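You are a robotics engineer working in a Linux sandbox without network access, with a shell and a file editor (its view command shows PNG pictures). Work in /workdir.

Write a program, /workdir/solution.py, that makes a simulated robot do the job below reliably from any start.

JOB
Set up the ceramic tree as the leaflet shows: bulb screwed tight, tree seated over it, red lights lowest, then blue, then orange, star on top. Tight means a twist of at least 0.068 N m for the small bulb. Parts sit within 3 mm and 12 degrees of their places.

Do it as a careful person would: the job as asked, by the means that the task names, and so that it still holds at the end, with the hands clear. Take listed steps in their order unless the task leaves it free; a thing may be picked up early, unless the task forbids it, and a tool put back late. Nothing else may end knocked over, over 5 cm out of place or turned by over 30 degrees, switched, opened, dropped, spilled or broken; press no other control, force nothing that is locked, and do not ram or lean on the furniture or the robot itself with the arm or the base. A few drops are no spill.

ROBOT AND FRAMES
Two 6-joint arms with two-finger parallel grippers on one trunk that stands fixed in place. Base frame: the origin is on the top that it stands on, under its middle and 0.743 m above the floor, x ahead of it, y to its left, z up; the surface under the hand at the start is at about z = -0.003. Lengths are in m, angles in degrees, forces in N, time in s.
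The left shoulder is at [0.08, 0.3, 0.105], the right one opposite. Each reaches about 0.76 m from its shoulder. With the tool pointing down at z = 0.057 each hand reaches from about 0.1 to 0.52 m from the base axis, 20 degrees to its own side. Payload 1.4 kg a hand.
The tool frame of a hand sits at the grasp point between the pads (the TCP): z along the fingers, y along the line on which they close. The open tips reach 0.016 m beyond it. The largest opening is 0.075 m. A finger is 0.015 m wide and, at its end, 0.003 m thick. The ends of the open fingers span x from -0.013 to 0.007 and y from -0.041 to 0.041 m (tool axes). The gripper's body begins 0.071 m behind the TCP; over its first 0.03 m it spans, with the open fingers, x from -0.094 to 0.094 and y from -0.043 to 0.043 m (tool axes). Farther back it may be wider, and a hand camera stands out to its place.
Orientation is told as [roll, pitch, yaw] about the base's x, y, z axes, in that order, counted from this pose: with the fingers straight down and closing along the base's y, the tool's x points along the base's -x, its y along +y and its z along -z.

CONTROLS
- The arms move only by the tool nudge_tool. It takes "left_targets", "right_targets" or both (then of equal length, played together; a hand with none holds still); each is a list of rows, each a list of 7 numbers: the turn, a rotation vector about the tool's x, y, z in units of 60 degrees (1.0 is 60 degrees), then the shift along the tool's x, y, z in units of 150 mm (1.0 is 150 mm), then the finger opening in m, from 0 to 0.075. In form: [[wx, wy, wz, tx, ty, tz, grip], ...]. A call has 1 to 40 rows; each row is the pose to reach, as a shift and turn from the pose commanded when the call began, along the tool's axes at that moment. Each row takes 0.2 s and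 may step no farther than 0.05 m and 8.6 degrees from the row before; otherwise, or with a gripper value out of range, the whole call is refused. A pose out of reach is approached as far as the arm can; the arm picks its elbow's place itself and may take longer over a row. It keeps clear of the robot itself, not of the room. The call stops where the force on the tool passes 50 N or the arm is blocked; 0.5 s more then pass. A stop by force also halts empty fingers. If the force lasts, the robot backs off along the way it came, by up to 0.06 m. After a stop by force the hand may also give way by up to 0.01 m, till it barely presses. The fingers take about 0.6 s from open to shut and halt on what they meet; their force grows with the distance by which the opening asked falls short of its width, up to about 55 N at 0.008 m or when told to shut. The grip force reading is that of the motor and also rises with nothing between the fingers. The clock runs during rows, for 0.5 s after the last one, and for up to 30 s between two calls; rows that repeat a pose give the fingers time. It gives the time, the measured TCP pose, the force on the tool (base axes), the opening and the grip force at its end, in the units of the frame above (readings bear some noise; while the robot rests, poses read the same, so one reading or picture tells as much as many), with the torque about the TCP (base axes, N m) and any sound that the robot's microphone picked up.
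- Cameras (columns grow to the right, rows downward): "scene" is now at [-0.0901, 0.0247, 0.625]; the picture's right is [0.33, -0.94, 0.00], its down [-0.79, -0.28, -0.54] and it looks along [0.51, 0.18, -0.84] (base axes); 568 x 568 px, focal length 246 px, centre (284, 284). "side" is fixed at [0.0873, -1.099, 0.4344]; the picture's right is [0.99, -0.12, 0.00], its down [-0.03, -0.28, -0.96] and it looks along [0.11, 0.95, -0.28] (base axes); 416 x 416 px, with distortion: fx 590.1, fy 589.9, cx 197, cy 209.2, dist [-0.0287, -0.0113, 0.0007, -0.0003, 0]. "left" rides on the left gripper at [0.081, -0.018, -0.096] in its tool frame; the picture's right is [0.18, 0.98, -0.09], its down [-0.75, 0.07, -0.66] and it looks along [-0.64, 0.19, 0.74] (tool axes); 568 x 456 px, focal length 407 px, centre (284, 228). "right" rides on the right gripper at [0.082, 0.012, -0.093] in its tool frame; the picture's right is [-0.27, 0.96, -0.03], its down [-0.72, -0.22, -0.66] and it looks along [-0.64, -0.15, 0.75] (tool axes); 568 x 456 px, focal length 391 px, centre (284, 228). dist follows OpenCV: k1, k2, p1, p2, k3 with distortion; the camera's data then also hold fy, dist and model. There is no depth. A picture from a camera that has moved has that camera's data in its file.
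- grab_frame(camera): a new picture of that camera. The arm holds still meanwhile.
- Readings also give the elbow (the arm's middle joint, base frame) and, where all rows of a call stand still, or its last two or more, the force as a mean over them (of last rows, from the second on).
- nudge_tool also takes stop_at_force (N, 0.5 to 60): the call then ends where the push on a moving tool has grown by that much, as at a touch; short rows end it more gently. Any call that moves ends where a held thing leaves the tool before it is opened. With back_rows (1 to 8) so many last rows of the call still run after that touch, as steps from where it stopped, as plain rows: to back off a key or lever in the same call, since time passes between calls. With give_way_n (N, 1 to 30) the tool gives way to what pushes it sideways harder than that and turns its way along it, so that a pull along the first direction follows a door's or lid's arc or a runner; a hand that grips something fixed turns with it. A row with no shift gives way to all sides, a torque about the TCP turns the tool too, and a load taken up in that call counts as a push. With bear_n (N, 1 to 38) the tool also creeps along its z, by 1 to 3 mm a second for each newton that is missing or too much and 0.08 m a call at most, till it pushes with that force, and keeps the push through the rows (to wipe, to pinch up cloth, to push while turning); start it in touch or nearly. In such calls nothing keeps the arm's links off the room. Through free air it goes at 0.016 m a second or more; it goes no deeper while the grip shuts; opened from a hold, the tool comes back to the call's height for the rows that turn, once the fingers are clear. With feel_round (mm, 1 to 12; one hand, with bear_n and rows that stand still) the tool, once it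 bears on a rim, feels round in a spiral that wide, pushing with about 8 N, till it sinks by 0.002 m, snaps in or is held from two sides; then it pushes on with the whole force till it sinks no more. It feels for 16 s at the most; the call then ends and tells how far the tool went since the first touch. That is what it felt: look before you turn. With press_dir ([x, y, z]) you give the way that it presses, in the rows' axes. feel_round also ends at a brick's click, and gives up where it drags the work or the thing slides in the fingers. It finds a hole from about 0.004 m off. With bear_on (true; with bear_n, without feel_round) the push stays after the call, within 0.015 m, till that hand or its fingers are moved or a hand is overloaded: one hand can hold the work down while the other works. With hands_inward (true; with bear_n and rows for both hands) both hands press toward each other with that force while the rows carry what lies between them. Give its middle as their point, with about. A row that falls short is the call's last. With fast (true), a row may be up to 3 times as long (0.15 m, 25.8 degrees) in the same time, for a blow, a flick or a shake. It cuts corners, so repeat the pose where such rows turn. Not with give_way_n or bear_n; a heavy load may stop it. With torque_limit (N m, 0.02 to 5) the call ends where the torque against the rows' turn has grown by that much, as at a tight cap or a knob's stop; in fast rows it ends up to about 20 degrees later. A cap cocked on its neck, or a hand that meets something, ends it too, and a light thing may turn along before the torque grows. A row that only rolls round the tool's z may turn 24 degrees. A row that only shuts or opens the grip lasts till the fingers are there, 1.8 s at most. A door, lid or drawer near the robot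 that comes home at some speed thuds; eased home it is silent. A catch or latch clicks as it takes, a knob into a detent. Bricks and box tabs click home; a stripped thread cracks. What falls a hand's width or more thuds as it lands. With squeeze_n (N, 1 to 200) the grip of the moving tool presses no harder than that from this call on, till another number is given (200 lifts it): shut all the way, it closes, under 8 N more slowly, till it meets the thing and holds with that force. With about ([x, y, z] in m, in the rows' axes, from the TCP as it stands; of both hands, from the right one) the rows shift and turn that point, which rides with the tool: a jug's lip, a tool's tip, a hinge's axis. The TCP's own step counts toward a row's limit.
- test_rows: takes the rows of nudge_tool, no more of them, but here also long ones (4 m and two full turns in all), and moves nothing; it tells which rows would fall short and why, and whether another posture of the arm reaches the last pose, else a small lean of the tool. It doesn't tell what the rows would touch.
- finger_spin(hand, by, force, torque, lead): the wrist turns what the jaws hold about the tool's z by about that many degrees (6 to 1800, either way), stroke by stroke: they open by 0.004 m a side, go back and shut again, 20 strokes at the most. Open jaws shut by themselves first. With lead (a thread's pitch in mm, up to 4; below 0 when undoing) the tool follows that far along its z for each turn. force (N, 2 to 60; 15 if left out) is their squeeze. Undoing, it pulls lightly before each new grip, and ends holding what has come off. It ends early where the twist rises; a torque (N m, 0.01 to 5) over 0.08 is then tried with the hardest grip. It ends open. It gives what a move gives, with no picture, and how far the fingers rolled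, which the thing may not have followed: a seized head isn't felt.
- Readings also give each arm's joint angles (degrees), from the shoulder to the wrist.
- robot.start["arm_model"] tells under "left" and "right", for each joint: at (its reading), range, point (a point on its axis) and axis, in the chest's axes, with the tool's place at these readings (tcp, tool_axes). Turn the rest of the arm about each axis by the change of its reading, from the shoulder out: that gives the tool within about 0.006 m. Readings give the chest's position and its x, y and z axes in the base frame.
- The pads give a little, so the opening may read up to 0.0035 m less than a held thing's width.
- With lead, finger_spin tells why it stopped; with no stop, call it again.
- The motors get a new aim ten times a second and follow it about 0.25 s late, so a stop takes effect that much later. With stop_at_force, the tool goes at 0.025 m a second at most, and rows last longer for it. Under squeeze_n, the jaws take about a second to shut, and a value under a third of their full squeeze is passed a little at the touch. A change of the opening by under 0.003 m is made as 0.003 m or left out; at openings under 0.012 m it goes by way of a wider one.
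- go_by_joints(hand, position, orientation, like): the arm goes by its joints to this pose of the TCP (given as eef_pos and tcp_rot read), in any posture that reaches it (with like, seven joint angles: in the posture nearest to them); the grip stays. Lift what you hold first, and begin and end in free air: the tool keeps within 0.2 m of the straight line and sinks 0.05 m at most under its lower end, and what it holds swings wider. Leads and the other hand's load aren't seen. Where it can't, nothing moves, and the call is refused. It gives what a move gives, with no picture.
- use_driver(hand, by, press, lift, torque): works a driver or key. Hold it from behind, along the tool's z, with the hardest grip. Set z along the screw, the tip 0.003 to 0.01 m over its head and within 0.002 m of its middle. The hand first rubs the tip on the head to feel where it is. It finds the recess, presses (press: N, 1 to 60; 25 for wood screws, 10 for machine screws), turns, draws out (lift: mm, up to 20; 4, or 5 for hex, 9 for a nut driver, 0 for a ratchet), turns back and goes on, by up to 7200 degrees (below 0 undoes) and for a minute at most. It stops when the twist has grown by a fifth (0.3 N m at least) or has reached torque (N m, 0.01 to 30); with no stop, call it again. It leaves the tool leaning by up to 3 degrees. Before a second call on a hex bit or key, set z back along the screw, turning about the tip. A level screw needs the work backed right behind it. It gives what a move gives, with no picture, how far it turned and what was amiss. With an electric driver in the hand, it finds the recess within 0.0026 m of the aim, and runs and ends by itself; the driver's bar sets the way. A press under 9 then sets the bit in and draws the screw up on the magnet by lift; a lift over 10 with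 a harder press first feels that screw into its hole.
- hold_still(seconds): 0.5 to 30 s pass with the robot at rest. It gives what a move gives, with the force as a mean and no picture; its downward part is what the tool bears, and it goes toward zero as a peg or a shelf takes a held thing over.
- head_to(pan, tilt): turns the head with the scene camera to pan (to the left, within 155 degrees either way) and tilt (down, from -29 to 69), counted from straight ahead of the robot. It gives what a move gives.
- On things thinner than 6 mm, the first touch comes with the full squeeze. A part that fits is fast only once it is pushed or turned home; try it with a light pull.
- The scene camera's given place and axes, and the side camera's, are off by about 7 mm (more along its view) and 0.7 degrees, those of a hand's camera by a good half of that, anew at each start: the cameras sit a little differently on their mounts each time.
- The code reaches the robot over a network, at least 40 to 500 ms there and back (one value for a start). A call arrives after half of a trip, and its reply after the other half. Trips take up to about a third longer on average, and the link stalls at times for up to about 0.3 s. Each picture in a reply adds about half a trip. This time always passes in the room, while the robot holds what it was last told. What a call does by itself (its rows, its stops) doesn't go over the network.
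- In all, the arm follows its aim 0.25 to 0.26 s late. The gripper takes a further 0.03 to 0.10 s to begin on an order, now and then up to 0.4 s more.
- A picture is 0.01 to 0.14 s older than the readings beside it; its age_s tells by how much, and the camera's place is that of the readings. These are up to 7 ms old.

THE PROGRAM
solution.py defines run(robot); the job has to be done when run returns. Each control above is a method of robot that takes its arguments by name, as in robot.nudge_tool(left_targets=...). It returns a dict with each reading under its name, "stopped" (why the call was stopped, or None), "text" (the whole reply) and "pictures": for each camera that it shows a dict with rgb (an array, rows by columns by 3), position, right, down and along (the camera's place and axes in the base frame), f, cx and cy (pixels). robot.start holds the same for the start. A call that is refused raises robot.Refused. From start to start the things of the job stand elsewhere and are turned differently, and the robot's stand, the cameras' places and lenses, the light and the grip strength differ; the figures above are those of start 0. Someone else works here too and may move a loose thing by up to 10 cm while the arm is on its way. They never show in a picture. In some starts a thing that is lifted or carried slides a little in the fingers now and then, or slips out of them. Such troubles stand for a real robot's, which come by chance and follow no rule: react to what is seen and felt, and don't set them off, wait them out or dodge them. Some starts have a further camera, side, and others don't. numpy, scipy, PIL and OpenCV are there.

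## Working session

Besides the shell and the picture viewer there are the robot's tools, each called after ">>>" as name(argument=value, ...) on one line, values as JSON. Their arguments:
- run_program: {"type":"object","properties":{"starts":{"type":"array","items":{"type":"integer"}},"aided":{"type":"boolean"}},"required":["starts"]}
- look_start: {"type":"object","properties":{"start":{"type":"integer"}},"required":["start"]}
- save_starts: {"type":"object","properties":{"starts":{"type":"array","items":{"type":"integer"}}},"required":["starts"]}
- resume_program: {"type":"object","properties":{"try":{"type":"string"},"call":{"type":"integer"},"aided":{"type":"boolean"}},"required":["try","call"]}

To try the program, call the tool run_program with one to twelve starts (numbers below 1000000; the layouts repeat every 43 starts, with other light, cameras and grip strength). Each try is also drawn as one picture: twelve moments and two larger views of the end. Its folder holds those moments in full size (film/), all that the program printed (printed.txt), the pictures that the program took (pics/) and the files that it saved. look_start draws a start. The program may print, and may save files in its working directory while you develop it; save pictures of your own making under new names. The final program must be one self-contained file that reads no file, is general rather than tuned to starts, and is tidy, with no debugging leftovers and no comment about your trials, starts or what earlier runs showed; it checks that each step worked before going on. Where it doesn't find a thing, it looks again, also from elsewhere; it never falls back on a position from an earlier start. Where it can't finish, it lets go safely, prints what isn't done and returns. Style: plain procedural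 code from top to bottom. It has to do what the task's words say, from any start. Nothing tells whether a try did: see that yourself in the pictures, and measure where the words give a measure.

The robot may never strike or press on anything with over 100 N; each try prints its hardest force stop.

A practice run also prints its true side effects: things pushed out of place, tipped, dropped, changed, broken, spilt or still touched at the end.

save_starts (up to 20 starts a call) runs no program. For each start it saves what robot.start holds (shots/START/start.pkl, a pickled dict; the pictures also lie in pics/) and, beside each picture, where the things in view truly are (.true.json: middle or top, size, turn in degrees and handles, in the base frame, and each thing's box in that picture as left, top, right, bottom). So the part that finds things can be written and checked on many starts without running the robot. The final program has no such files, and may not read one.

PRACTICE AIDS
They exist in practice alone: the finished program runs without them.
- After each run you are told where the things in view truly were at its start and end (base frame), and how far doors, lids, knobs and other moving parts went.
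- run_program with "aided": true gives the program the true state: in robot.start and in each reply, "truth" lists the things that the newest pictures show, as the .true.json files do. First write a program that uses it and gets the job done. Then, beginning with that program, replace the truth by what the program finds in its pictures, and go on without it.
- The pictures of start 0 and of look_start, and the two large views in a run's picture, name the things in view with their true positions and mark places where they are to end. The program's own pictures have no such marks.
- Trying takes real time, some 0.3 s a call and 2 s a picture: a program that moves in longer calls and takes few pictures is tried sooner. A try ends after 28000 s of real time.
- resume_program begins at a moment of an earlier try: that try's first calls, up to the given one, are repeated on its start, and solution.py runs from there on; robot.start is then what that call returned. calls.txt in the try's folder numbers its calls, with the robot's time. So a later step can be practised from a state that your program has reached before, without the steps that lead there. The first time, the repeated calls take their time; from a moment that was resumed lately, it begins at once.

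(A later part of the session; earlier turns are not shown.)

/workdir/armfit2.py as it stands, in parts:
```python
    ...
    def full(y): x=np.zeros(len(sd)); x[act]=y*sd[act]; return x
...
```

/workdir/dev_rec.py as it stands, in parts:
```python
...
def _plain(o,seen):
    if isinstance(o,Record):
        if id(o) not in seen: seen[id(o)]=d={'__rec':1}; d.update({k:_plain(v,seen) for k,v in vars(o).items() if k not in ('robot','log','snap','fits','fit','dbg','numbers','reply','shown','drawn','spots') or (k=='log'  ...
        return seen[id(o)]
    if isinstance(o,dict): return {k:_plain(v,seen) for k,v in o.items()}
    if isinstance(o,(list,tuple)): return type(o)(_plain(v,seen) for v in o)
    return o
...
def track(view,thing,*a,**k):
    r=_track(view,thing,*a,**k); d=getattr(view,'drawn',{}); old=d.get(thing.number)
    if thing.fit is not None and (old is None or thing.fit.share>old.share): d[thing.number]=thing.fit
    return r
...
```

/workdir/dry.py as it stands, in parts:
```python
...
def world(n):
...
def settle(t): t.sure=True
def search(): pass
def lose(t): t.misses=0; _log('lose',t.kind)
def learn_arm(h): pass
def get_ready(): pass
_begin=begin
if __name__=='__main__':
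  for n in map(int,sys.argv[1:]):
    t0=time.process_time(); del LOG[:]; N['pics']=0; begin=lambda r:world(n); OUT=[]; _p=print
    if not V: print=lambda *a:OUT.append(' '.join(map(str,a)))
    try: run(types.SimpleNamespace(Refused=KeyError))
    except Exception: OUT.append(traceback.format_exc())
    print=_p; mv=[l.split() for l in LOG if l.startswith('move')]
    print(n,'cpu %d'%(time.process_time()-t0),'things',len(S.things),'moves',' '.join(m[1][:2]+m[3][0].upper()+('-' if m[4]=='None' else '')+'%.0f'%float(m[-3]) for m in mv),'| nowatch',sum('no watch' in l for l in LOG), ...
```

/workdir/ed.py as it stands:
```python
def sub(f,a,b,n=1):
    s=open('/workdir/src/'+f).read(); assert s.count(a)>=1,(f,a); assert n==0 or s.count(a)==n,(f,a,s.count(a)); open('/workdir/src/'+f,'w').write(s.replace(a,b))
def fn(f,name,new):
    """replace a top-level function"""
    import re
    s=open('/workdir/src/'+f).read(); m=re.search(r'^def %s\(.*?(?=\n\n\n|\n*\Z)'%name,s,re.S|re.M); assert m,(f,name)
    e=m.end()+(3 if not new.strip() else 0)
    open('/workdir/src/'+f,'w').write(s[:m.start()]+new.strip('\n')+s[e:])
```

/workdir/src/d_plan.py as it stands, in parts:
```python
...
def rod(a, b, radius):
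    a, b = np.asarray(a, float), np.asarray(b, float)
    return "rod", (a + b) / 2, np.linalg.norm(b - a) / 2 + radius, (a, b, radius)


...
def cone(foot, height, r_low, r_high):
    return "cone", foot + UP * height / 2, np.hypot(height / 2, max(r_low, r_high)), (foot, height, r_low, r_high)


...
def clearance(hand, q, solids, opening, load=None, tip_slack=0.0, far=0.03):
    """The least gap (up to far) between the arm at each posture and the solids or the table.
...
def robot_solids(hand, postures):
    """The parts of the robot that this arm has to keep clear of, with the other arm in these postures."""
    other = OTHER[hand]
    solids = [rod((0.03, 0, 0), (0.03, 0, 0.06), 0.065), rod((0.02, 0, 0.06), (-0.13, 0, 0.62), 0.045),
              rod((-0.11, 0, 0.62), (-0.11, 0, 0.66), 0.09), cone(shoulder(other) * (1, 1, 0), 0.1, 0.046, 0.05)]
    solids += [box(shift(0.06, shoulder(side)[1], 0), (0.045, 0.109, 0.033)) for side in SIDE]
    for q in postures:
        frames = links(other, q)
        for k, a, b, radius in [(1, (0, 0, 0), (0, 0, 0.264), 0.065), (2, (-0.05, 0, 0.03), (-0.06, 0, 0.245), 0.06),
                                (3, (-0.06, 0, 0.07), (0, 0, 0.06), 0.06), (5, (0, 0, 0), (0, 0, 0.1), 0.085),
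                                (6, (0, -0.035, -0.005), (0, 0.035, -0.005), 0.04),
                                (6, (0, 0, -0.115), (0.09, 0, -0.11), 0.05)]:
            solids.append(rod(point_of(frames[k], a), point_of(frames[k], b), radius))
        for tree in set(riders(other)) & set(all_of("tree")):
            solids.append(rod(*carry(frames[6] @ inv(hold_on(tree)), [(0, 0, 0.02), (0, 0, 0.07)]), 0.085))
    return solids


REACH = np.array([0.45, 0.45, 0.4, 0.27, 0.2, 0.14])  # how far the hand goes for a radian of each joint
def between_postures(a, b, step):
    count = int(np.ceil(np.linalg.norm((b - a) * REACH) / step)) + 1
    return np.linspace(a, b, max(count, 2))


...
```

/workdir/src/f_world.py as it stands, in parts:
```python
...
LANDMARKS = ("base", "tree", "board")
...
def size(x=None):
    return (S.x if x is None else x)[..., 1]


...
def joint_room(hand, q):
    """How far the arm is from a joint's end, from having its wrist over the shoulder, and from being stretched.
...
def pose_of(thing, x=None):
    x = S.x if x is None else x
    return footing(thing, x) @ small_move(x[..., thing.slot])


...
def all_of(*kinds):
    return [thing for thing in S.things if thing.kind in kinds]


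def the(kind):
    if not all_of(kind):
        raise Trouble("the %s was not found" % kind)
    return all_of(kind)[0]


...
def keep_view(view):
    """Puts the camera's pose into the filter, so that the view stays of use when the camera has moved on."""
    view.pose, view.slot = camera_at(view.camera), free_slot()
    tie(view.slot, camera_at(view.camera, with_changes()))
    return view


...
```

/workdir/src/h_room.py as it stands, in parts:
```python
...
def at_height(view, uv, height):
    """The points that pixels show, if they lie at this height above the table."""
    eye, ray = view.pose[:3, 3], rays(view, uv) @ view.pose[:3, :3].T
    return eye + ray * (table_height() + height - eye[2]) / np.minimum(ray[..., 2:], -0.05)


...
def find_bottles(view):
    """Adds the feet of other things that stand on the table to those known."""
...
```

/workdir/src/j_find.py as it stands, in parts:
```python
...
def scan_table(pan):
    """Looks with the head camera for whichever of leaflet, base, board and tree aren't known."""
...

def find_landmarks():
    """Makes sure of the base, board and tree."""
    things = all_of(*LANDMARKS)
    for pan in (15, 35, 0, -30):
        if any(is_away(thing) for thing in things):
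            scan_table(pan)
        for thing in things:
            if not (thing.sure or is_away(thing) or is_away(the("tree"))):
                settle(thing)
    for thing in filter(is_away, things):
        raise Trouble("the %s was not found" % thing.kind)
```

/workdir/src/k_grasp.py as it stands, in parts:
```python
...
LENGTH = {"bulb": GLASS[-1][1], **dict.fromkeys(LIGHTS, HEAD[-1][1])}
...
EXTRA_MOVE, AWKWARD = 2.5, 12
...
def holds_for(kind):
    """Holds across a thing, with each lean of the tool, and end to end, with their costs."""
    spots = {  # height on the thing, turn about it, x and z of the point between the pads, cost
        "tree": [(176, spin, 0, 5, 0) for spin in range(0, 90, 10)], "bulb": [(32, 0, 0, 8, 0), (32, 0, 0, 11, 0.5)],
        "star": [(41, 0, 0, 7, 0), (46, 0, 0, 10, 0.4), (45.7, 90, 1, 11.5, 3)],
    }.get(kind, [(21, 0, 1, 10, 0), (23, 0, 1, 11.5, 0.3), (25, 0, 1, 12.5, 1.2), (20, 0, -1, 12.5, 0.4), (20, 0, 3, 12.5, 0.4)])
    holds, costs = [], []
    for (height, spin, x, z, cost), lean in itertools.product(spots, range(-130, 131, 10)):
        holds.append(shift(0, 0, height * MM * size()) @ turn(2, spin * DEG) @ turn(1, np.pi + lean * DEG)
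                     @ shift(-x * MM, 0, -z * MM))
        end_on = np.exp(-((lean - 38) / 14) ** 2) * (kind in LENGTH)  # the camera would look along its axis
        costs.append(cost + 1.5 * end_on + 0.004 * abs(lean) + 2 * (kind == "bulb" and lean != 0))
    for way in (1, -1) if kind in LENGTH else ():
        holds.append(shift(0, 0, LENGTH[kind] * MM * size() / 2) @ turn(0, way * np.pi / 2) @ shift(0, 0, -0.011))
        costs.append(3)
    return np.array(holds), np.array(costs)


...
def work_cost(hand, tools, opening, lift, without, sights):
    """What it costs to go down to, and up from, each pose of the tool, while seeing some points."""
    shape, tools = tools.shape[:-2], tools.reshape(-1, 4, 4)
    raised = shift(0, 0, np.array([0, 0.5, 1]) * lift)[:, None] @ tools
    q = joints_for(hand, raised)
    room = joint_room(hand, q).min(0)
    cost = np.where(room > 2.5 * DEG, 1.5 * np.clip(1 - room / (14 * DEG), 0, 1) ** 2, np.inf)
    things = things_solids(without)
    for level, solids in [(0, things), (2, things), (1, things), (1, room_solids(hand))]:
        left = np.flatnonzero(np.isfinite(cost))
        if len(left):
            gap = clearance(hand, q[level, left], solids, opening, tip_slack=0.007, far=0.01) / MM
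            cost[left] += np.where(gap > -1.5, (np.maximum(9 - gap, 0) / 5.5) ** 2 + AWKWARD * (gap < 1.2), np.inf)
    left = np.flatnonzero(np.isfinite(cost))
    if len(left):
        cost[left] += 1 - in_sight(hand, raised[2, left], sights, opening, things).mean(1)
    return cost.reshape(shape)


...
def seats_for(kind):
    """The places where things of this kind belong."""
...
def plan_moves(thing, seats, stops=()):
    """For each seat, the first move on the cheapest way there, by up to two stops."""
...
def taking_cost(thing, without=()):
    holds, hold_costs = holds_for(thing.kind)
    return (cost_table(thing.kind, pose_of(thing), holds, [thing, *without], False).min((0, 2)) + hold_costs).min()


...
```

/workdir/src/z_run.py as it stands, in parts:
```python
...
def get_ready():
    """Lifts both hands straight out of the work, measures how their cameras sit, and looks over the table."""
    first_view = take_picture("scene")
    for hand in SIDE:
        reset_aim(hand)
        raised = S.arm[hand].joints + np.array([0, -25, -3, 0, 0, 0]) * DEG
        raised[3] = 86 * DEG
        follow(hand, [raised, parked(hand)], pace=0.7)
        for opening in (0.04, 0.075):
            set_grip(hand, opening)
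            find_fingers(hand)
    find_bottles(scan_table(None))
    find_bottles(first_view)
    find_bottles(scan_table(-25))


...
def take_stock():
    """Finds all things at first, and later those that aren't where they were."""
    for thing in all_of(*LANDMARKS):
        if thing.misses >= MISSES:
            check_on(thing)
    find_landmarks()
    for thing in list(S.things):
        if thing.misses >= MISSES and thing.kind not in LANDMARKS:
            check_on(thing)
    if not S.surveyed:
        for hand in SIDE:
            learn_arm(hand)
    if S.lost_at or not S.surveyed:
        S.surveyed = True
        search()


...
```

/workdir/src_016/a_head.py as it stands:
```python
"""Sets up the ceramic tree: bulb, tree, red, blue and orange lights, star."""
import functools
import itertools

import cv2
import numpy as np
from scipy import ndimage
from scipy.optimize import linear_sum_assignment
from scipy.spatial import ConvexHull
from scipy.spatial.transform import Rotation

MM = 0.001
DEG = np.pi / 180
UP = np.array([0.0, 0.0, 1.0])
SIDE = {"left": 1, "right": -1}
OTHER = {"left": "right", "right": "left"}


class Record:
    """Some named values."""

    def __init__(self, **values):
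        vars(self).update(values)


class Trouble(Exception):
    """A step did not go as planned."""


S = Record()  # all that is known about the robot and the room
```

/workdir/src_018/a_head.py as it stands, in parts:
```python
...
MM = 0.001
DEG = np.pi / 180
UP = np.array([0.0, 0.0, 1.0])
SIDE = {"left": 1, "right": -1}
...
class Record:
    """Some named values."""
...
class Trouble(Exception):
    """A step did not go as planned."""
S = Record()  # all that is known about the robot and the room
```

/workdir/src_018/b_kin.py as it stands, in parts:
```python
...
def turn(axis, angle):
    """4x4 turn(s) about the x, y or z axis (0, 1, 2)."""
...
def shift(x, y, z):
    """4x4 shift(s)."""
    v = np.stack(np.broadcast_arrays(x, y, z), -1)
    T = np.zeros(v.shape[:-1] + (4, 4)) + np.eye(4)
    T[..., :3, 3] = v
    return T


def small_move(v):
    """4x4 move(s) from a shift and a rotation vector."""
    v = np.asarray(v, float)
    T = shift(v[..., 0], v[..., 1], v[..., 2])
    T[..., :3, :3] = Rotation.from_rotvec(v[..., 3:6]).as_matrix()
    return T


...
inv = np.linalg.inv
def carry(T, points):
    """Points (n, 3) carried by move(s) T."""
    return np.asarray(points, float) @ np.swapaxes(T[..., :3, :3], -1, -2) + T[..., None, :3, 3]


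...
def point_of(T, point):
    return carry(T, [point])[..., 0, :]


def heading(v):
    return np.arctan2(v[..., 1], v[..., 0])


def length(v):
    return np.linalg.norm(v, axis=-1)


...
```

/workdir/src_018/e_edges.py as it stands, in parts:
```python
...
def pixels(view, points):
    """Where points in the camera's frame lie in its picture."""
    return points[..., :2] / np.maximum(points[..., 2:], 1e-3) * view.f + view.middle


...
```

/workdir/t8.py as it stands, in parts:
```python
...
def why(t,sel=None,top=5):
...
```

View /workdir/view/a.png

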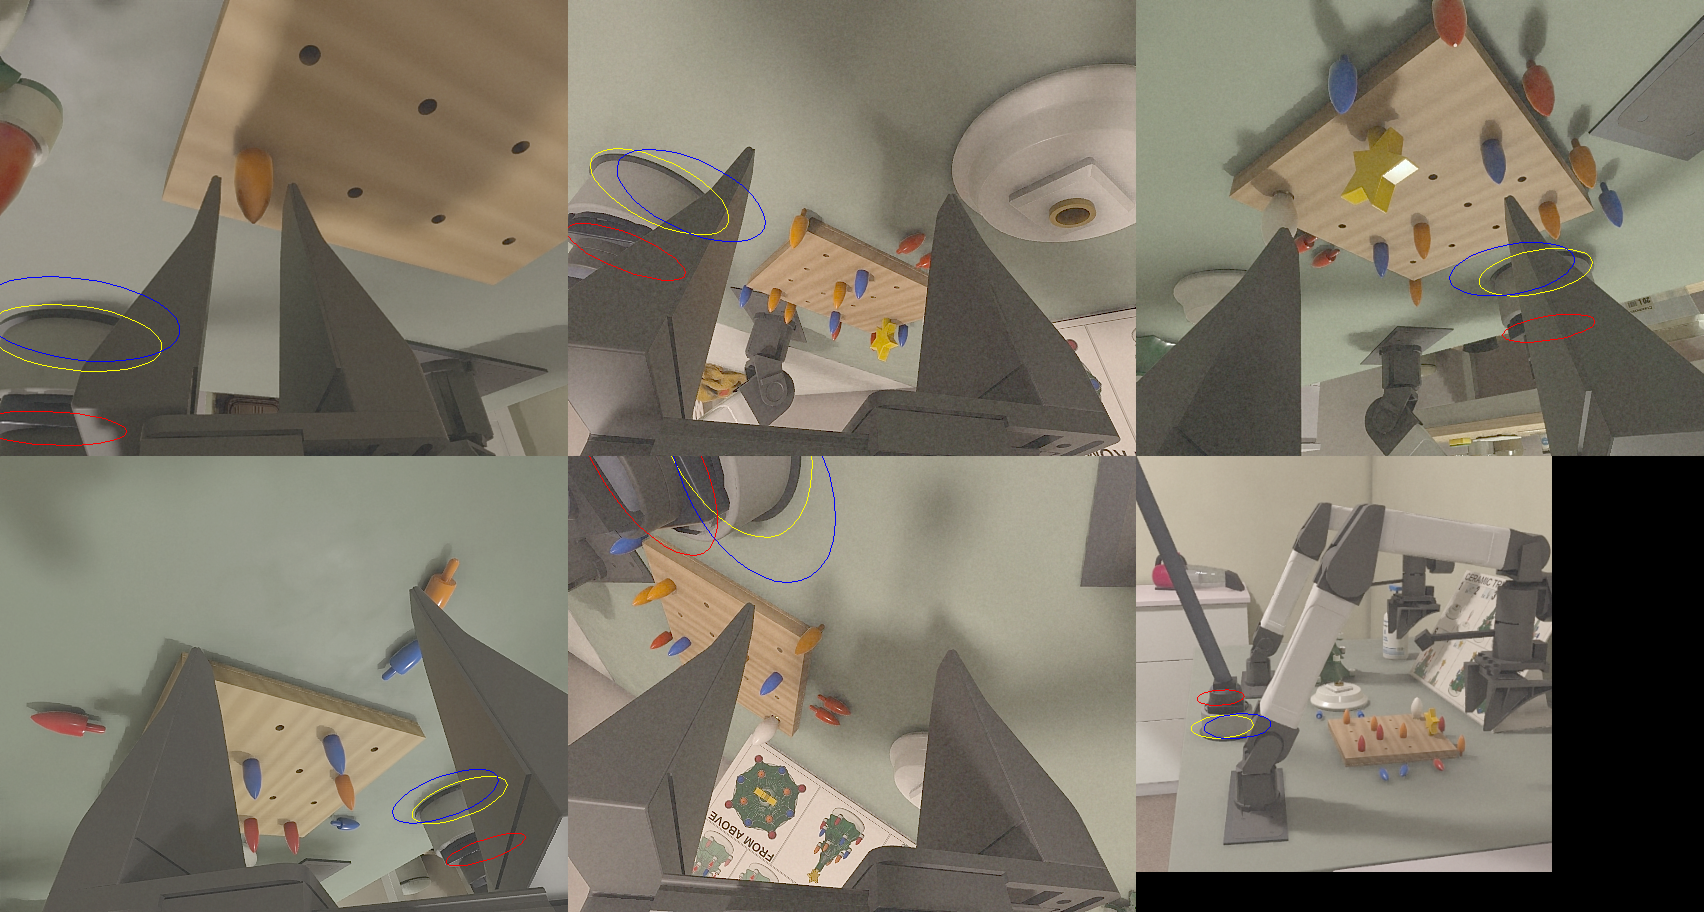

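```bash
cd /workdir && cat > e1.py <<'E'
from ed import *
sub('d_plan.py','[rod((0.03, 0, 0), (0.03, 0, 0.06), 0.065), rod((0.02, 0, 0.06), (-0.13, 0, 0.62), 0.045),','[cone(-0.02 * UP, 0.125, 0.064, 0.058), rod((0.012, 0, 0.07), (-0.14, 0, 0.62), 0.042),')
sub('k_grasp.py','''    for way in (1, -1) if kind in LENGTH else ():
        holds.append(shift(0, 0, LENGTH[kind] * MM * size() / 2) @ turn(0, way * np.pi / 2) @ shift(0, 0, -0.011))
        costs.append(3)
''','''    for (x, z, cost), way in itertools.product([(0, 11, 3), (3, 12, 3.5), (-1, 13, 3.7)] * (kind in LENGTH), (1, -1)):
        holds.append(shift(0, 0, LENGTH[kind] * MM * size() / 2) @ turn(0, way * np.pi / 2)
                     @ shift(-x * MM, 0, -z * MM))
        costs.append(cost)
''')
s=open('/workdir/dry.py').read()
s=s.replace("_begin=begin\n","""_begin=begin
_fw=find_way
def find_way(*a):
    t=time.process_time()
    try: return _fw(*a)
    except Trouble:
        d=lambda r:{k:v for k,v in vars(r).items() if k!='view'}
        pickle.dump((a,S.x,{h:d(S.arm[h]) for h in SIDE}),open('/tmp/way%d.pkl'%(time.time()*100),'wb')); raise
""")
open('/workdir/dry.py','w').write(s)
E
python e1.py; export OMP_NUM_THREADS=1 OPENBLAS_NUM_THREADS=1; (python dry.py 9 13 14 18 19 20 21 23 > /tmp/a.txt &  python dry.py 8 11 17 24 25 26 27 29 > /tmp/b.txt; wait); cat /tmp/a.txt /tmp/b.txt | sed 's/Mishap: //g' | cut -c1-330; ls /tmp/way*
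```

```text
9 cpu 57 things 17 moves buL0 trL0 reL1 reL1 reR1 reR-9 reR-6 reL3 blL0 blL1 blL1 blR1 orR1 orL1 orR2 orL4 stL0 | nowatch 1 | The tree is set up.
13 cpu 42 things 17 moves buR-11 buR2 trL0 reL1 reR1 reR1 reL1 blL1 blR1 blL1 blL2 orR1 orL1 orR1 orL1 stR0 | nowatch 0 | The tree is set up.
14 cpu 70 things 17 moves buL0 trL0 reL0 reL1 reL1 reR-9 reR-4 reR-4 reR3 reR1 reR1 reR1 reR2 blL1 blL1 blR2 blR4 orL1 orL1 orR2 orR3 stL0 | nowatch 1 | no free way for the right arm ; no free way for the right arm ; no free way for the right arm ; no free way for the right arm ; no free way for the right arm ; no free way for t
18 cpu 30 things 15 moves buL0 trL0 reL1 reL1 reR1 reL3 blL1 blL1 blL1 blR1 orL1 orL2 | nowatch 2 | Not done: 2 x orange not in place, 1 x star not in place
19 cpu 50 things 17 moves buL0 trL1 reL1 reL1 reL1 reR-5 reR2 blR1 blR1 blL1 blR3 orR1 orR1 orL2 orL2 stR0 stR-2 stL0 | nowatch 1 | the star can't be put there as it is held ; The tree is set up.
20 cpu 45 things 17 moves buL0 trL0 reL1 reL1 reL1 reR1 blL1 blR1 blR2 blL2 orL1 orR1 orR2 orR-7 orL4 stL0 | nowatch 1 | The tree is set up.
21 cpu 49 things 17 moves buL-23 buR2 trL1 reL1 reL1 reL1 reL1 blL0 blL1 blL1 blL1 orL1 orL2 orL2 orL-8 orL3 stL0 | nowatch 1 | The tree is set up.
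23 cpu 20 things 17 moves  | nowatch 0 | no way was found to take the bulb to its place ; no way was found to take the bulb to its place ; no way was found to take the bulb to its place ; no way was found to take the bulb to its place ; no way was found to take the bulb to its place ; no way was found to take the bulb to its pla
8 cpu 44 things 17 moves buR-10 buR2 trL0 reL1 reL1 reR1 reL3 blL1 blL1 blL1 blL1 orR1 orL1 orL2 orL3 stL1 | nowatch 3 | The tree is set up.
11 cpu 33 things 16 moves buL0 trL0 reL1 reL1 reR1 reL1 blL1 blL2 blL2 blL3 orL1 orL1 orR2 | nowatch 1 | Not done: 1 x orange not in place, 1 x star not in place
17 cpu 49 things 17 moves buL0 trL0 reL1 reR1 reL1 reL2 blL1 blL1 blL1 blL-5 blL1 blL1 orL1 orL1 orL1 orR1 stL0 | nowatch 0 | no free way for the left arm ; The tree is set up.
24 cpu 66 things 17 moves buL1 trL0 reL1 reL1 reR2 | nowatch 0 | no way was found to take the red to its place ; no way was found to take the red to its place ; no way was found to take the red to its place ; no way was found to take the red to its place ; no way was found to take the red to its place ; no way was found to take 
25 cpu 44 things 17 moves buL0 trL1 reL1 reL1 reR1 reL1 blL1 blR1 blR1 blR2 orL1 orL1 orR1 orL1 stL0 | nowatch 0 | The tree is set up.
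26 cpu 56 things 17 moves buL0 trL0 reL0 reL0 reR1 reR-6 reL3 blL0 blR1 blL1 blL0 blL0 blR3 blL1 blL0 orR1 orR1 orL1 orL2 stL0 | nowatch 0 | no free way for the left arm ; no free way for the left arm ; no free way for the left arm ; no free way for the left arm ; The tree is set up.
27 cpu 61 things 17 moves buL0 reL-1 trL1 reL1 reL2 reR2 reR2 blL1 blL2 blL-7 blL2 blR2 blL2 orR1 orL1 orR1 orR2 stL0 | nowatch 0 | the blue can't be put there as it is held ; The tree is set up.
29 cpu 40 things 17 moves buL0 trL0 reL1 reL1 reR1 reL2 blL1 blL1 blL1 blL1 orL1 orL1 orR1 orL2 stL0 | nowatch 1 | The tree is set up.
/tmp/way179914058527.pkl
/tmp/way179914059650.pkl
/tmp/way179914060498.pkl
/tmp/way179914061461.pkl
/tmp/way179914061644.pkl
/tmp/way179914061741.pkl
/tmp/way179914061832.pkl
/tmp/way179914074632.pkl
/tmp/way179914074791.pkl
/tmp/way179914074947.pkl
/tmp/way179914075380.pkl
```

```bash
cd /workdir && cat > t11.py <<'E'
exec(open('dry.py').read().split("if __name__")[0])
world(0)
for f in sorted(glob.glob('/tmp/way*.pkl')):
    a,S.x,arms=pickle.load(open(f,'rb'))
    for h in SIDE: vars(S.arm[h]).update(arms[h])
    hand,s,g,so,op,load=a; t=time.time()
    w=[[ (k,round(float(c/MM))) for k in range(len(so)) for c in clearance(hand,q,[so[k]],op,load) if c<.012 and c<clearance(hand,q,[],op,load)-1e-5][:4] for q in (s,g)]
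    res=[]
    for i in range(3):
        try: W=_fw(*a); res.append((len(W),round(float(length(np.diff(W,axis=0)*(REACH+.15)).sum()/length((g-s)*(REACH+.15))),1)))
        except Trouble: res.append(None)
    print(hand,(s/DEG).round(),(g/DEG).round(),clearance(hand,np.array([s,g]),so,op,load)/MM,w,res,'%.1fs'%((time.time()-t)/3))
E
export OMP_NUM_THREADS=1 OPENBLAS_NUM_THREADS=1; python t11.py; cat > t12.py <<'E'
exec(open('t8.py').read().split("if __name__=='__main__':\n  for n in (13")[0])
for n in (23,21): world(n); t=the('bulb'); print(n,pose_of(t)[:3,3],carry(inv(pose_of(the('board')))@pose_of(t),[(0,0,0),(0,0,.053)]).ravel()/MM/size()); why(t,range(-6,0),3); why(t,range(54),3)
world(24)
for t in all_of('red'): print(24,pose_of(t)[:3,3],pose_of(t)[2,2],taking_cost(t),[m.cost for m in plan_moves(t,seats_for('red'))])
print(pose_of(the('base'))[:3,3],S.leaflet[:3,3],S.bottles)
t=max(all_of('red'),key=taking_cost); why(t)
E
python t12.py
```

```text
left [-40. -23. 146.  60. -20.  84.] [ 19.   2. 127.  68.  12. -35.] [24.03 28.46] [[], []] [None, None, None] 1.0s
right [ 27. -11. 131.  34.  12.  23.] [-16.   3. 119.  59.   1. -20.] [25.32 22.26] [[], []] [None, None, None] 0.8s
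right [ 27. -12. 127.  39.  12.  23.] [-20.   5. 118.  58.   1.   7.] [25.32 29.69] [[], []] [None, None, None] 0.8s
right [-66.  -6. 141.  59. -27.  64.] [85. 29. 85. 27. 49. 45.] [26.24 22.19] [[], []] [None, None, None] 0.9s
right [-30. -15. 136.  60.   1.  89.] [85. 30. 85. 27. 50. 45.] [22.01 22.64] [[], []] [None, (4, 1.2), (4, 1.2)] 0.6s
right [-30. -16. 132.  66.   1.  89.] [85. 30. 85. 27. 50. 45.] [30.   22.64] [[], []] [(4, 1.2), None, (4, 1.2)] 0.6s
right [-30. -17. 127.  71.   1.  89.] [85. 30. 85. 27. 50. 45.] [30.   22.64] [[], []] [(4, 1.2), (4, 1.2), (4, 1.2)] 0.6s
left [-67.  -5. 130.  26.  -7. -13.] [ 11.   7. 123.  69.  60. -69.] [22.42 23.21] [[], []] [None, None, None] 1.1s
left [-67.  -7. 127.  32.  -7. -13.] [ 11.   7. 123.  69.  60. -69.] [30.   23.21] [[], []] [None, None, (3, 1.4)] 1.1s
left [-67.  -8. 122.  37.  -7. -13.] [ 11.   7. 123.  69.  60. -69.] [30.   23.21] [[], []] [None, (3, 1.4), None] 1.0s
left [-62. -28. 151.  19.  21.  43.] [ -5.  -6. 110.  73.  21. -97.] [21.91 23.21] [[], []] [None, None, (3, 1.4)] 0.9s
23 [ 0.25 -0.21  0.01] [118.44  -1.89  11.56  93.06 -51.45  11.56]
   -2.4 right -2 spin 0 tilt 0 {'self/table': 4.3, 'board2': -2.4, 'blue8': 3.2, 'star15': 1.3}
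   -2.7 left -3 spin 210 tilt 30 {'board2': -2.7, 'blue8': 2.1, 'blue9': 0.4}
   -3.7 right -4 spin 0 tilt 0 {'board2': -3.7, 'blue8': 3.0, 'star15': -1.3}
   -2.4 right 31 spin 240 tilt 30 {'self/table': -2.4}
   -2.4 right 49 spin 60 tilt 30 {'self/table': -2.4}
   -2.6 right 32 spin 240 tilt 31 {'self/table': -2.6}
21 [ 0.39  0.18 -0.  ] [-90.07 116.62  10.27 -37.39 102.85  10.27]
   0.9 left -3 spin 195 tilt 15 {'board2': 0.9}
   -1.1 left -3 spin 210 tilt 30 {'board2': -1.1, 'red3': 3.0}
   -1.8 left -5 spin 195 tilt 15 {'board2': -1.8}
   -5.5 left 31 spin 255 tilt 15 {'board2': -5.5, 'star15': -4.7}
   -5.7 left 30 spin 255 tilt 17 {'self/table': -0.5, 'board2': -5.7}
   -5.8 left 29 spin 255 tilt 24 {'self/table': -1.2, 'board2': -5.8, 'room15': -5.4}
24 [ 0.37 -0.22 -0.01] 1.0 0.5655837160706849 [np.float64(inf), np.float64(inf), np.float64(inf), np.float64(15.611640319934573)]
24 [ 0.41 -0.15 -0.  ] 6.123233995736766e-17 inf [np.float64(inf), np.float64(inf), np.float64(inf), np.float64(inf)]
24 [ 0.31 -0.11 -0.  ] 1.0 0.30800428854944295 [np.float64(1.4690235563482892), np.float64(0.9623566006117972), np.float64(1.0648623468381864), np.float64(0.9623551518203973)]
24 [ 0.38 -0.   -0.01] 1.0 0.0009473122149584972 [np.float64(1.1004313253275873), np.float64(0.5450413126469427), np.float64(0.8667085920370929), np.float64(0.5450398638555429)]
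[ 0.34  0.13 -0.01] [ 0.5   0.07 -0.01] []
   -3.2 right 137 spin 15 tilt 15 {'red3': -1.4, 'star15': -0.7, 'room12': -3.2, 'room13': -3.2}
   -5.4 right 85 spin 315 tilt 45 {'self/table': -5.4}
   -5.6 right 111 spin 315 tilt 45 {'self/table': -5.6}
   -5.6 right 112 spin 315 tilt 45 {'self/table': -5.4, 'room12': -5.6, 'room13': -5.6}
   -5.8 right 110 spin 315 tilt 48 {'self/table': -5.8}
```

```bash
cd /workdir && cat > e1.py <<'E'
from ed import *
fn('d_plan.py','find_way','''
def effort(a, b):
    return length((a - b) * (REACH + 0.15))


def find_way(hand, start, goal, solids, opening, load=None, margin=0.016):
    """A list of postures from start to goal along which the arm keeps clear; ways grow from both ends till they meet."""
    ends = clearance(hand, np.array([start, goal]), solids, opening, load)

    def is_free(a, b):
        for step in (0.06, 0.012):
            q = between_postures(a, b, step)
            need = np.full(len(q), margin)
            for end, gap in zip((start, goal), ends):
                need = np.minimum(need, gap - 0.002 + 0.15 * length((q - end) * REACH))
            if (clearance(hand, q, solids, opening, load) < need).any():
                return False
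        return True

    def extend(ways, via):
        for way in ways[:1] + sorted(ways[1:], key=lambda way: effort(way[-1], via))[:2]:
            if is_free(way[-1], via):
                ways.append(way + [via])
                return ways[-1]

    def shortened(way):
        skip = next((k for k in range(len(way) - 1, 1, -1) if is_free(way[0], way[k])), 1)
        return way[:1] + shortened(way[skip:]) if way else []

    if is_free(start, goal):
        return [start, goal]
    from_start, from_goal = [[start]], [[goal]]
    for spread in (0.12, 0.25, 0.45, 0.7) * 3:
        share = S.random.uniform(-0.2, 1.2, (150, 1)) + S.random.normal(0, spread / 2, (150, 6))
        vias = start + np.clip(share, 0, 1) * (goal - start) + S.random.normal(0, spread * 0.5, (150, 6))
        vias[:, 1:3] -= S.random.uniform(0, spread * 1.5, (150, 2))
        vias = vias[joint_room(hand, vias) > 2 * DEG]
        vias = vias[clearance(hand, vias, solids, opening, load) > margin + 0.006] if len(vias) else vias
        for via in sorted(vias[:30], key=lambda via: effort(start, via) + effort(via, goal)):
            there, back = extend(from_start, via), extend(from_goal, via)
            if there and back:
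                return shortened(there + back[-2::-1])
    raise Trouble("no free way for the %s arm" % hand)
''')
sub('k_grasp.py','np.where(room > 2.5 * DEG, 1.5 * np.clip(1 - room / (14 * DEG), 0, 1) ** 2, np.inf)','np.where(room > DEG, 1.5 * np.clip(1 - room / (14 * DEG), 0, 1) ** 2 + 3 * (room < 4 * DEG), np.inf)')
sub('k_grasp.py','''            cost[left] += np.where(gap > -1.5, (np.maximum(9 - gap, 0) / 5.5) ** 2 + AWKWARD * (gap < 1.2), np.inf)
''','''            brushing = (gap < 1.2) * (AWKWARD + 2 * (1.2 - gap))
            cost[left] += np.where(gap > -5, (np.maximum(9 - gap, 0) / 5.5) ** 2 + brushing, np.inf)
''')
sub('j_find.py','''def find_landmarks():''','''def correct_room(view):
    """Moves the leaflet and the bottles to where they are, now that the big things tell how the head camera sat."""
    before = Record(**vars(view))
    for thing in all_of(*LANDMARKS):
        track(view, thing)
    view.pose = view.pose @ small_move(S.x[view.slot])

    def corrected(point):
        return at_height(view, pixels(view, point_of(inv(before.pose), point)), 0)

    S.bottles = [corrected(foot) for foot in S.bottles]
    if S.leaflet is not None:
        left, right = (corrected(point_of(S.leaflet, (0, y, 0))) for y in (0.2, -0.2))
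        S.log("leaflet moved", ((left + right) / 2 - S.leaflet[:3, 3]) / MM, "bottles", np.array(S.bottles) * 100)  # DEV
        S.leaflet = shift(*(left + right) / 2) @ turn(2, heading(left - right) - np.pi / 2)


def find_landmarks():''')
sub('j_find.py','    before = Record(**vars(view))\n','    back = inv(view.pose)\n')
sub('j_find.py','point_of(inv(before.pose), point)','point_of(back, point)')
sub('z_run.py','''    find_bottles(scan_table(None))
    find_bottles(first_view)
''','''    S.overview = keep_view(scan_table(None))
    find_bottles(S.overview)
    find_bottles(first_view)
''')
sub('z_run.py','''    if not S.surveyed:
''','''    if not S.surveyed:
        correct_room(S.overview)
''')
s=open('/workdir/dry.py').read().replace("def search(): pass","def search(): pass\ndef correct_room(v): pass\nS.overview=0"); open('/workdir/dry.py','w').write(s)
s=open('/workdir/dev_rec.py').read().replace("'drawn','spots')","'drawn','spots','overview')"); open('/workdir/dev_rec.py','w').write(s)
E
python e1.py; export OMP_NUM_THREADS=1 OPENBLAS_NUM_THREADS=1; python t11.py | cut -c70-; rm /tmp/way*; (python dry.py 14 19 23 > /tmp/a.txt &  python dry.py 24 26 27 > /tmp/b.txt; wait); cat /tmp/a.txt /tmp/b.txt | sed 's/Mishap: //g' | cut -c1-330
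```

```text
[24.03 28.46] [[], []] [(5, 1.3), (5, 1.3), (5, 1.3)] 0.4s
 [25.32 22.26] [[], []] [(5, 1.5), (6, 1.8), (5, 1.7)] 0.4s
 [25.32 29.69] [[], []] [(4, 1.7), (5, 1.7), (5, 1.5)] 0.4s
4 22.19] [[], []] [(6, 1.3), (5, 1.2), (6, 1.3)] 0.6s
1 22.64] [[], []] [(6, 1.2), (4, 1.2), (7, 1.3)] 0.5s
  22.64] [[], []] [(4, 1.2), (5, 1.2), (4, 1.2)] 0.4s
  22.64] [[], []] [(4, 1.1), (5, 1.1), (5, 1.2)] 0.3s
[22.42 23.21] [[], []] [(5, 1.3), (4, 1.3), (4, 1.3)] 0.5s
[30.   23.21] [[], []] [(5, 1.3), (5, 1.4), (5, 1.3)] 0.5s
[30.   23.21] [[], []] [(5, 1.3), (5, 1.3), (5, 1.4)] 0.5s
[21.91 23.21] [[], []] [(5, 1.2), (5, 1.5), (4, 1.2)] 0.4s
14 cpu 51 things 17 moves buL0 trL0 reL0 reL1 reL1 reR-9 reR2 blL1 blL1 blR2 blR4 orL1 orL1 orR2 orR3 stL0 | nowatch 1 | The tree is set up.
19 cpu 51 things 17 moves buL0 trL1 reL1 reL1 reL1 reR-7 reR4 blR1 blR1 blL1 blR3 orR1 orR1 orL2 orL2 stR0 | nowatch 1 | The tree is set up.
23 cpu 52 things 17 moves buR-31 buR3 trL0 reL1 reR1 reL1 reR2 blL1 blL1 blL1 blL1 orL1 orR1 orR1 orL2 stR0 | nowatch 1 | The tree is set up.
24 cpu 60 things 17 moves buL1 trL0 reL1 reL1 reR2 reR-37 reR3 blL1 blR1 blR2 blR-4 blL1 orL1 orR1 orL2 orR2 stL3 | nowatch 0 | The tree is set up.
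26 cpu 51 things 17 moves buL0 trL0 reL0 reL0 reR1 reL-5 reL3 blL0 blR1 blL1 blR3 orR1 orR1 orL1 orL2 stL0 | nowatch 1 | The tree is set up.
27 cpu 53 things 17 moves buL0 reL-1 trL1 reL1 reL2 reR2 reR2 blL2 blL2 blR2 blL2 orR1 orL1 orR1 orR2 stL0 | nowatch 0 | The tree is set up.
```

```bash
cd /workdir && ls && cat mk.sh && wc -l src/*.py
```

```text
P.json
armfit.py
armfit2.py
ba.pkl
ba.py
cal.pkl
cal1.py
cal1.txt
cmp.py
crop.py
dev_collect.py
dev_fine.py
dev_rec.py
dev_shapes.py
dry.py
dv.py
e1.py
ed.py
ekf_test.py
fake.py
feas.py
fingerfit.py
fit_all.py
hist.py
lg.sh
lib.py
lib0.py
log.pkl
mk.sh
mont.py
pics
plot.py
probe.pkl
rp.py
runs
scene_test.py
scratch
shots
show_fits.py
solution.py
src
src_016
src_018
start0
stats.py
t.py
t1.py
t10.py
t11.py
t12.py
t2.py
t3.py
t4.py
t5.py
t6.py
t7.py
t8.py
t9.py
tr.sh
tt.py
view
why.py
why2.py
#!/bin/bash
# mk.sh [snapshot path] : dev build
cd /workdir; cat src/*.py dev_rec.py > solution.py
[ -n "$1" ] && echo "RESUME='/workdir/$1'" >> solution.py
[ -f dev_extra.py ] && cat dev_extra.py >> solution.py
python -c "import solution"
    33 src/a_head.py
   136 src/b_kin.py
    92 src/c_shapes.py
   185 src/d_plan.py
   193 src/e_edges.py
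   371 src/f_world.py
   128 src/g_move.py
   156 src/h_room.py
   204 src/i_look.py
   248 src/j_find.py
   201 src/k_grasp.py
   339 src/l_skills.py
   209 src/z_run.py
  2495 total
```

```bash
cd /workdir && cat src/a_head.py src/z_run.py
```

```text
"""Sets up the ceramic tree: bulb, tree, red, blue and orange lights, star."""
import contextlib
import functools
import itertools

import cv2
import numpy as np
from scipy import ndimage
from scipy.optimize import linear_sum_assignment
from scipy.spatial import ConvexHull
from scipy.spatial.transform import Rotation

MM = 0.001
DEG = np.pi / 180
UP = np.array([0.0, 0.0, 1.0])
SIDE = {"left": 1, "right": -1}
OTHER = {"left": "right", "right": "left"}


class Record:
    """Some named values."""

    def __init__(self, **values):
        vars(self).update(values)


class Trouble(Exception):
    """A step did not go as planned."""


S = Record()  # all that is known about the robot and the room




# ---------------------------------------------------------------- the job

def get_ready():
    """Lifts both hands straight out of the work, measures how their cameras sit, and looks over the table."""
    first_view = take_picture("scene")
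    for hand in SIDE:
        reset_aim(hand)
        raised = S.arm[hand].joints + np.array([0, -25, -3, 0, 0, 0]) * DEG
        raised[3] = 86 * DEG
        follow(hand, [raised, parked(hand)], pace=0.7)
        for opening in (0.04, 0.075):
            set_grip(hand, opening)
            find_fingers(hand)
    S.overview = keep_view(scan_table(None))
    find_bottles(S.overview)
    find_bottles(first_view)
    find_bottles(scan_table(-25))


def learn_arm(hand):
    """Looks at the big things from a few postures, so that the filter knows the arm's faults before it works."""
    for kinds in (LANDMARKS, ["base"], ["board"]):
        points = np.concatenate([marks_of(the(kind)) for kind in kinds])
        with contextlib.suppress(Trouble):
            go_and_look(points, (0.19, 0.28), [], hands=[hand], gap=0.04)


def sits_in(thing, seat):
    """Whether a thing is within 3 mm and 12 degrees of a seat."""
    T = inv(seat_pose(seat)) @ pose_of(thing)
    if thing.kind == "bulb":  # anywhere along its thread
        T[2, 3] -= np.clip(T[2, 3], -0.009, 0.002)
    turned = abs(wrap(heading(T[:, 0]), np.pi / 2)) if thing.kind in ("star", "tree") else 0
    return thing.on not in SIDE and length(T[:3, 3]) < 0.003 and np.hypot(angle_between(T[:3, 2], UP), turned) < 12 * DEG


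def still_to_do(kind):
    """The things of a kind that are in no seat, and the seats that are empty."""
    things, seats = all_of(kind), seats_for(kind)
    return ([thing for thing in things if not any(sits_in(thing, seat) for seat in seats)],
            [seat for seat in seats if not any(sits_in(thing, seat) for thing in things)])


def lose(thing):
    """Gives up a thing's place, so that it is searched for anew."""
    S.log("lost", thing.kind, thing.number)  # DEV
    if thing.kind in LANDMARKS:
        for hand in SIDE:
            park(hand)
    else:
        S.lost_at.append(pose_of(thing)[:3, 3])
    forget(thing)


def check_on(thing):
    """Looks at a thing from other sides; it counts as lost unless two views show it."""
    tree, earlier, shown = the("tree"), [], 0
    thing.checked, thing.misses = True, 0
    if thing.kind in LANDMARKS and not (tree.on and thing in (tree, tree.on)):
        return lose(thing)
    unsettle(thing, 400 * wobble(thing) + doubt_of(2, 2, middle_of(thing)) * (thing is tree))
    while len(earlier) < 3 + shown and shown < 2:
        shown += bool(go_and_look(marks_of(thing), (0.16, 0.24), earlier, thing, steep=(25, 75)).shown[thing])
    S.log("check_on", thing.kind, thing.number, shown, len(earlier))  # DEV
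    if shown < 2 and not riders(thing) and not (thing.kind == "bulb" and S.tight):
        lose(thing)
    thing.misses = 0


def search():
    """Looks for missing things: where one was lost, round the board, then all over the table."""
    for place in S.lost_at[::-1]:
        survey(place, 0.14, 7)
    survey(pose_of(the("board"))[:3, 3], 0.17, 3 if S.lost_at else 10)
    S.lost_at = []
    survey(np.array([0.3, 0, 0]), 0.5, 30)


def inspect():
    """Looks round the tree till each light and the star has been seen once more."""
    unseen, earlier = all_of("star", *LIGHTS), []
    points = np.array([spot_on(thing, (0, 0, 1.8 * MIDDLE[thing.kind])) for thing in unseen])
    while unseen and len(earlier) < 5:
        shown = go_and_look(points, (0.17, 0.26), earlier, steep=(25, 80)).shown
        unseen = [thing for thing in unseen if not shown[thing]]
    S.log("inspect", len(earlier), [thing.number for thing in unseen])  # DEV
    for thing in unseen:
        check_on(thing)
    S.inspected = True


def recover():
    """After a mishap: gets the hand clear, and finds out what has become of the thing that it worked on."""
    hand, thing = S.at_work
    arm, S.at_work = S.arm[hand], None
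    thing.tries += 1
    if thing.on == hand and not is_holding(hand, thing):
        ride_on(thing, None)
    if thing.on == hand:
        unsettle(thing, 200 * wobble(thing))
    else:
        thing.misses = MISSES
        unload(hand)
        if arm.grip == 0:
            set_grip(hand, max(arm.width + TO_TAKE, 0.022))
    try:
        lift_off(hand, LIFT[thing.kind] if thing.on == hand else 0.022)
    finally:
        S.arm[OTHER[hand]].busy = []


MISSES = 3  # so many pictures in a row against a thing's place call for a closer look


def take_stock():
    """Finds all things at first, and later those that aren't where they were."""
    for thing in all_of(*LANDMARKS):
        if thing.misses >= MISSES:
            check_on(thing)
    find_landmarks()
    for thing in list(S.things):
        if thing.misses >= MISSES and thing.kind not in LANDMARKS:
            check_on(thing)
    if not S.surveyed:
        correct_room(S.overview)
        for hand in SIDE:
            learn_arm(hand)
    if S.lost_at or not S.surveyed:
        S.surveyed = True
        search()


def go_on_with(thing):
    """After a mishap with a thing that is still held: tries once more to seat it, or sets it down to begin anew."""
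    seats = still_to_do(thing.kind)[1]
    due = next(kind for kind in ORDER if still_to_do(kind)[1])
    if thing.kind == due != "tree" and thing.tries % 3 and thing.misses < MISSES and seats[0].on.misses < 2:
        move = next_move([thing], seats)
        if move.cost < AWKWARD:
            return carry_out(move)
    put_aside(thing.on, thing)
    thing.misses = MISSES
    the("base").sure &= thing.kind != "tree"


def do_next():
    """Does the next piece of the job; False if there is none that can be done."""
    for thing in riders("left") + riders("right"):
        go_on_with(thing)
        return True
    take_stock()
    for kind in ORDER:
        loose, seats = still_to_do(kind)
        doubtful = [thing for thing in loose if not thing.checked]
        if doubtful:
            check_on(doubtful[0])
        elif seats and loose:
            move = move_for_tree() if kind == "tree" else next_move(loose, seats)
            if not np.isfinite(move.cost):
                lose(move.thing)
                raise Trouble("no way was found to take the %s to its place" % kind)
            carry_out(move)
        elif seats:
            search()
            return bool(still_to_do(kind)[0])
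        elif kind == "bulb" and not S.tight:
            screw_in()
        else:
            continue
        return True
    if S.inspected:
        return False
    inspect()
    return True


def finish():
    """Sets down what is held, takes the hands away, and tells what isn't done."""
    for hand in SIDE:
        with contextlib.suppress(Trouble):
            for thing in riders(hand):
                put_aside(hand, thing)
    for hand in SIDE:
        with contextlib.suppress(Trouble):
            park(hand)
    undone = ["%d x %s not in place" % (len(still_to_do(kind)[1]), kind) for kind in ORDER if still_to_do(kind)[1]]
    undone += ["bulb not tight"] * (not S.tight)
    print("Not done: " + ", ".join(undone) if undone else "The tree is set up.")


def run(robot):
    begin(robot)
    get_ready()
    mishaps = 0
    for _ in range(70):
        S.snap("next")  # DEV
        try:
            if S.at_work:
                recover()
            if mishaps == 7 or not do_next():
                break
            mishaps = 0
        except (Trouble, robot.Refused) as trouble:
            S.log("TROUBLE", trouble)  # DEV
            print("Mishap:", trouble)
            mishaps = min(mishaps + 1, 7)
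    finish()
```

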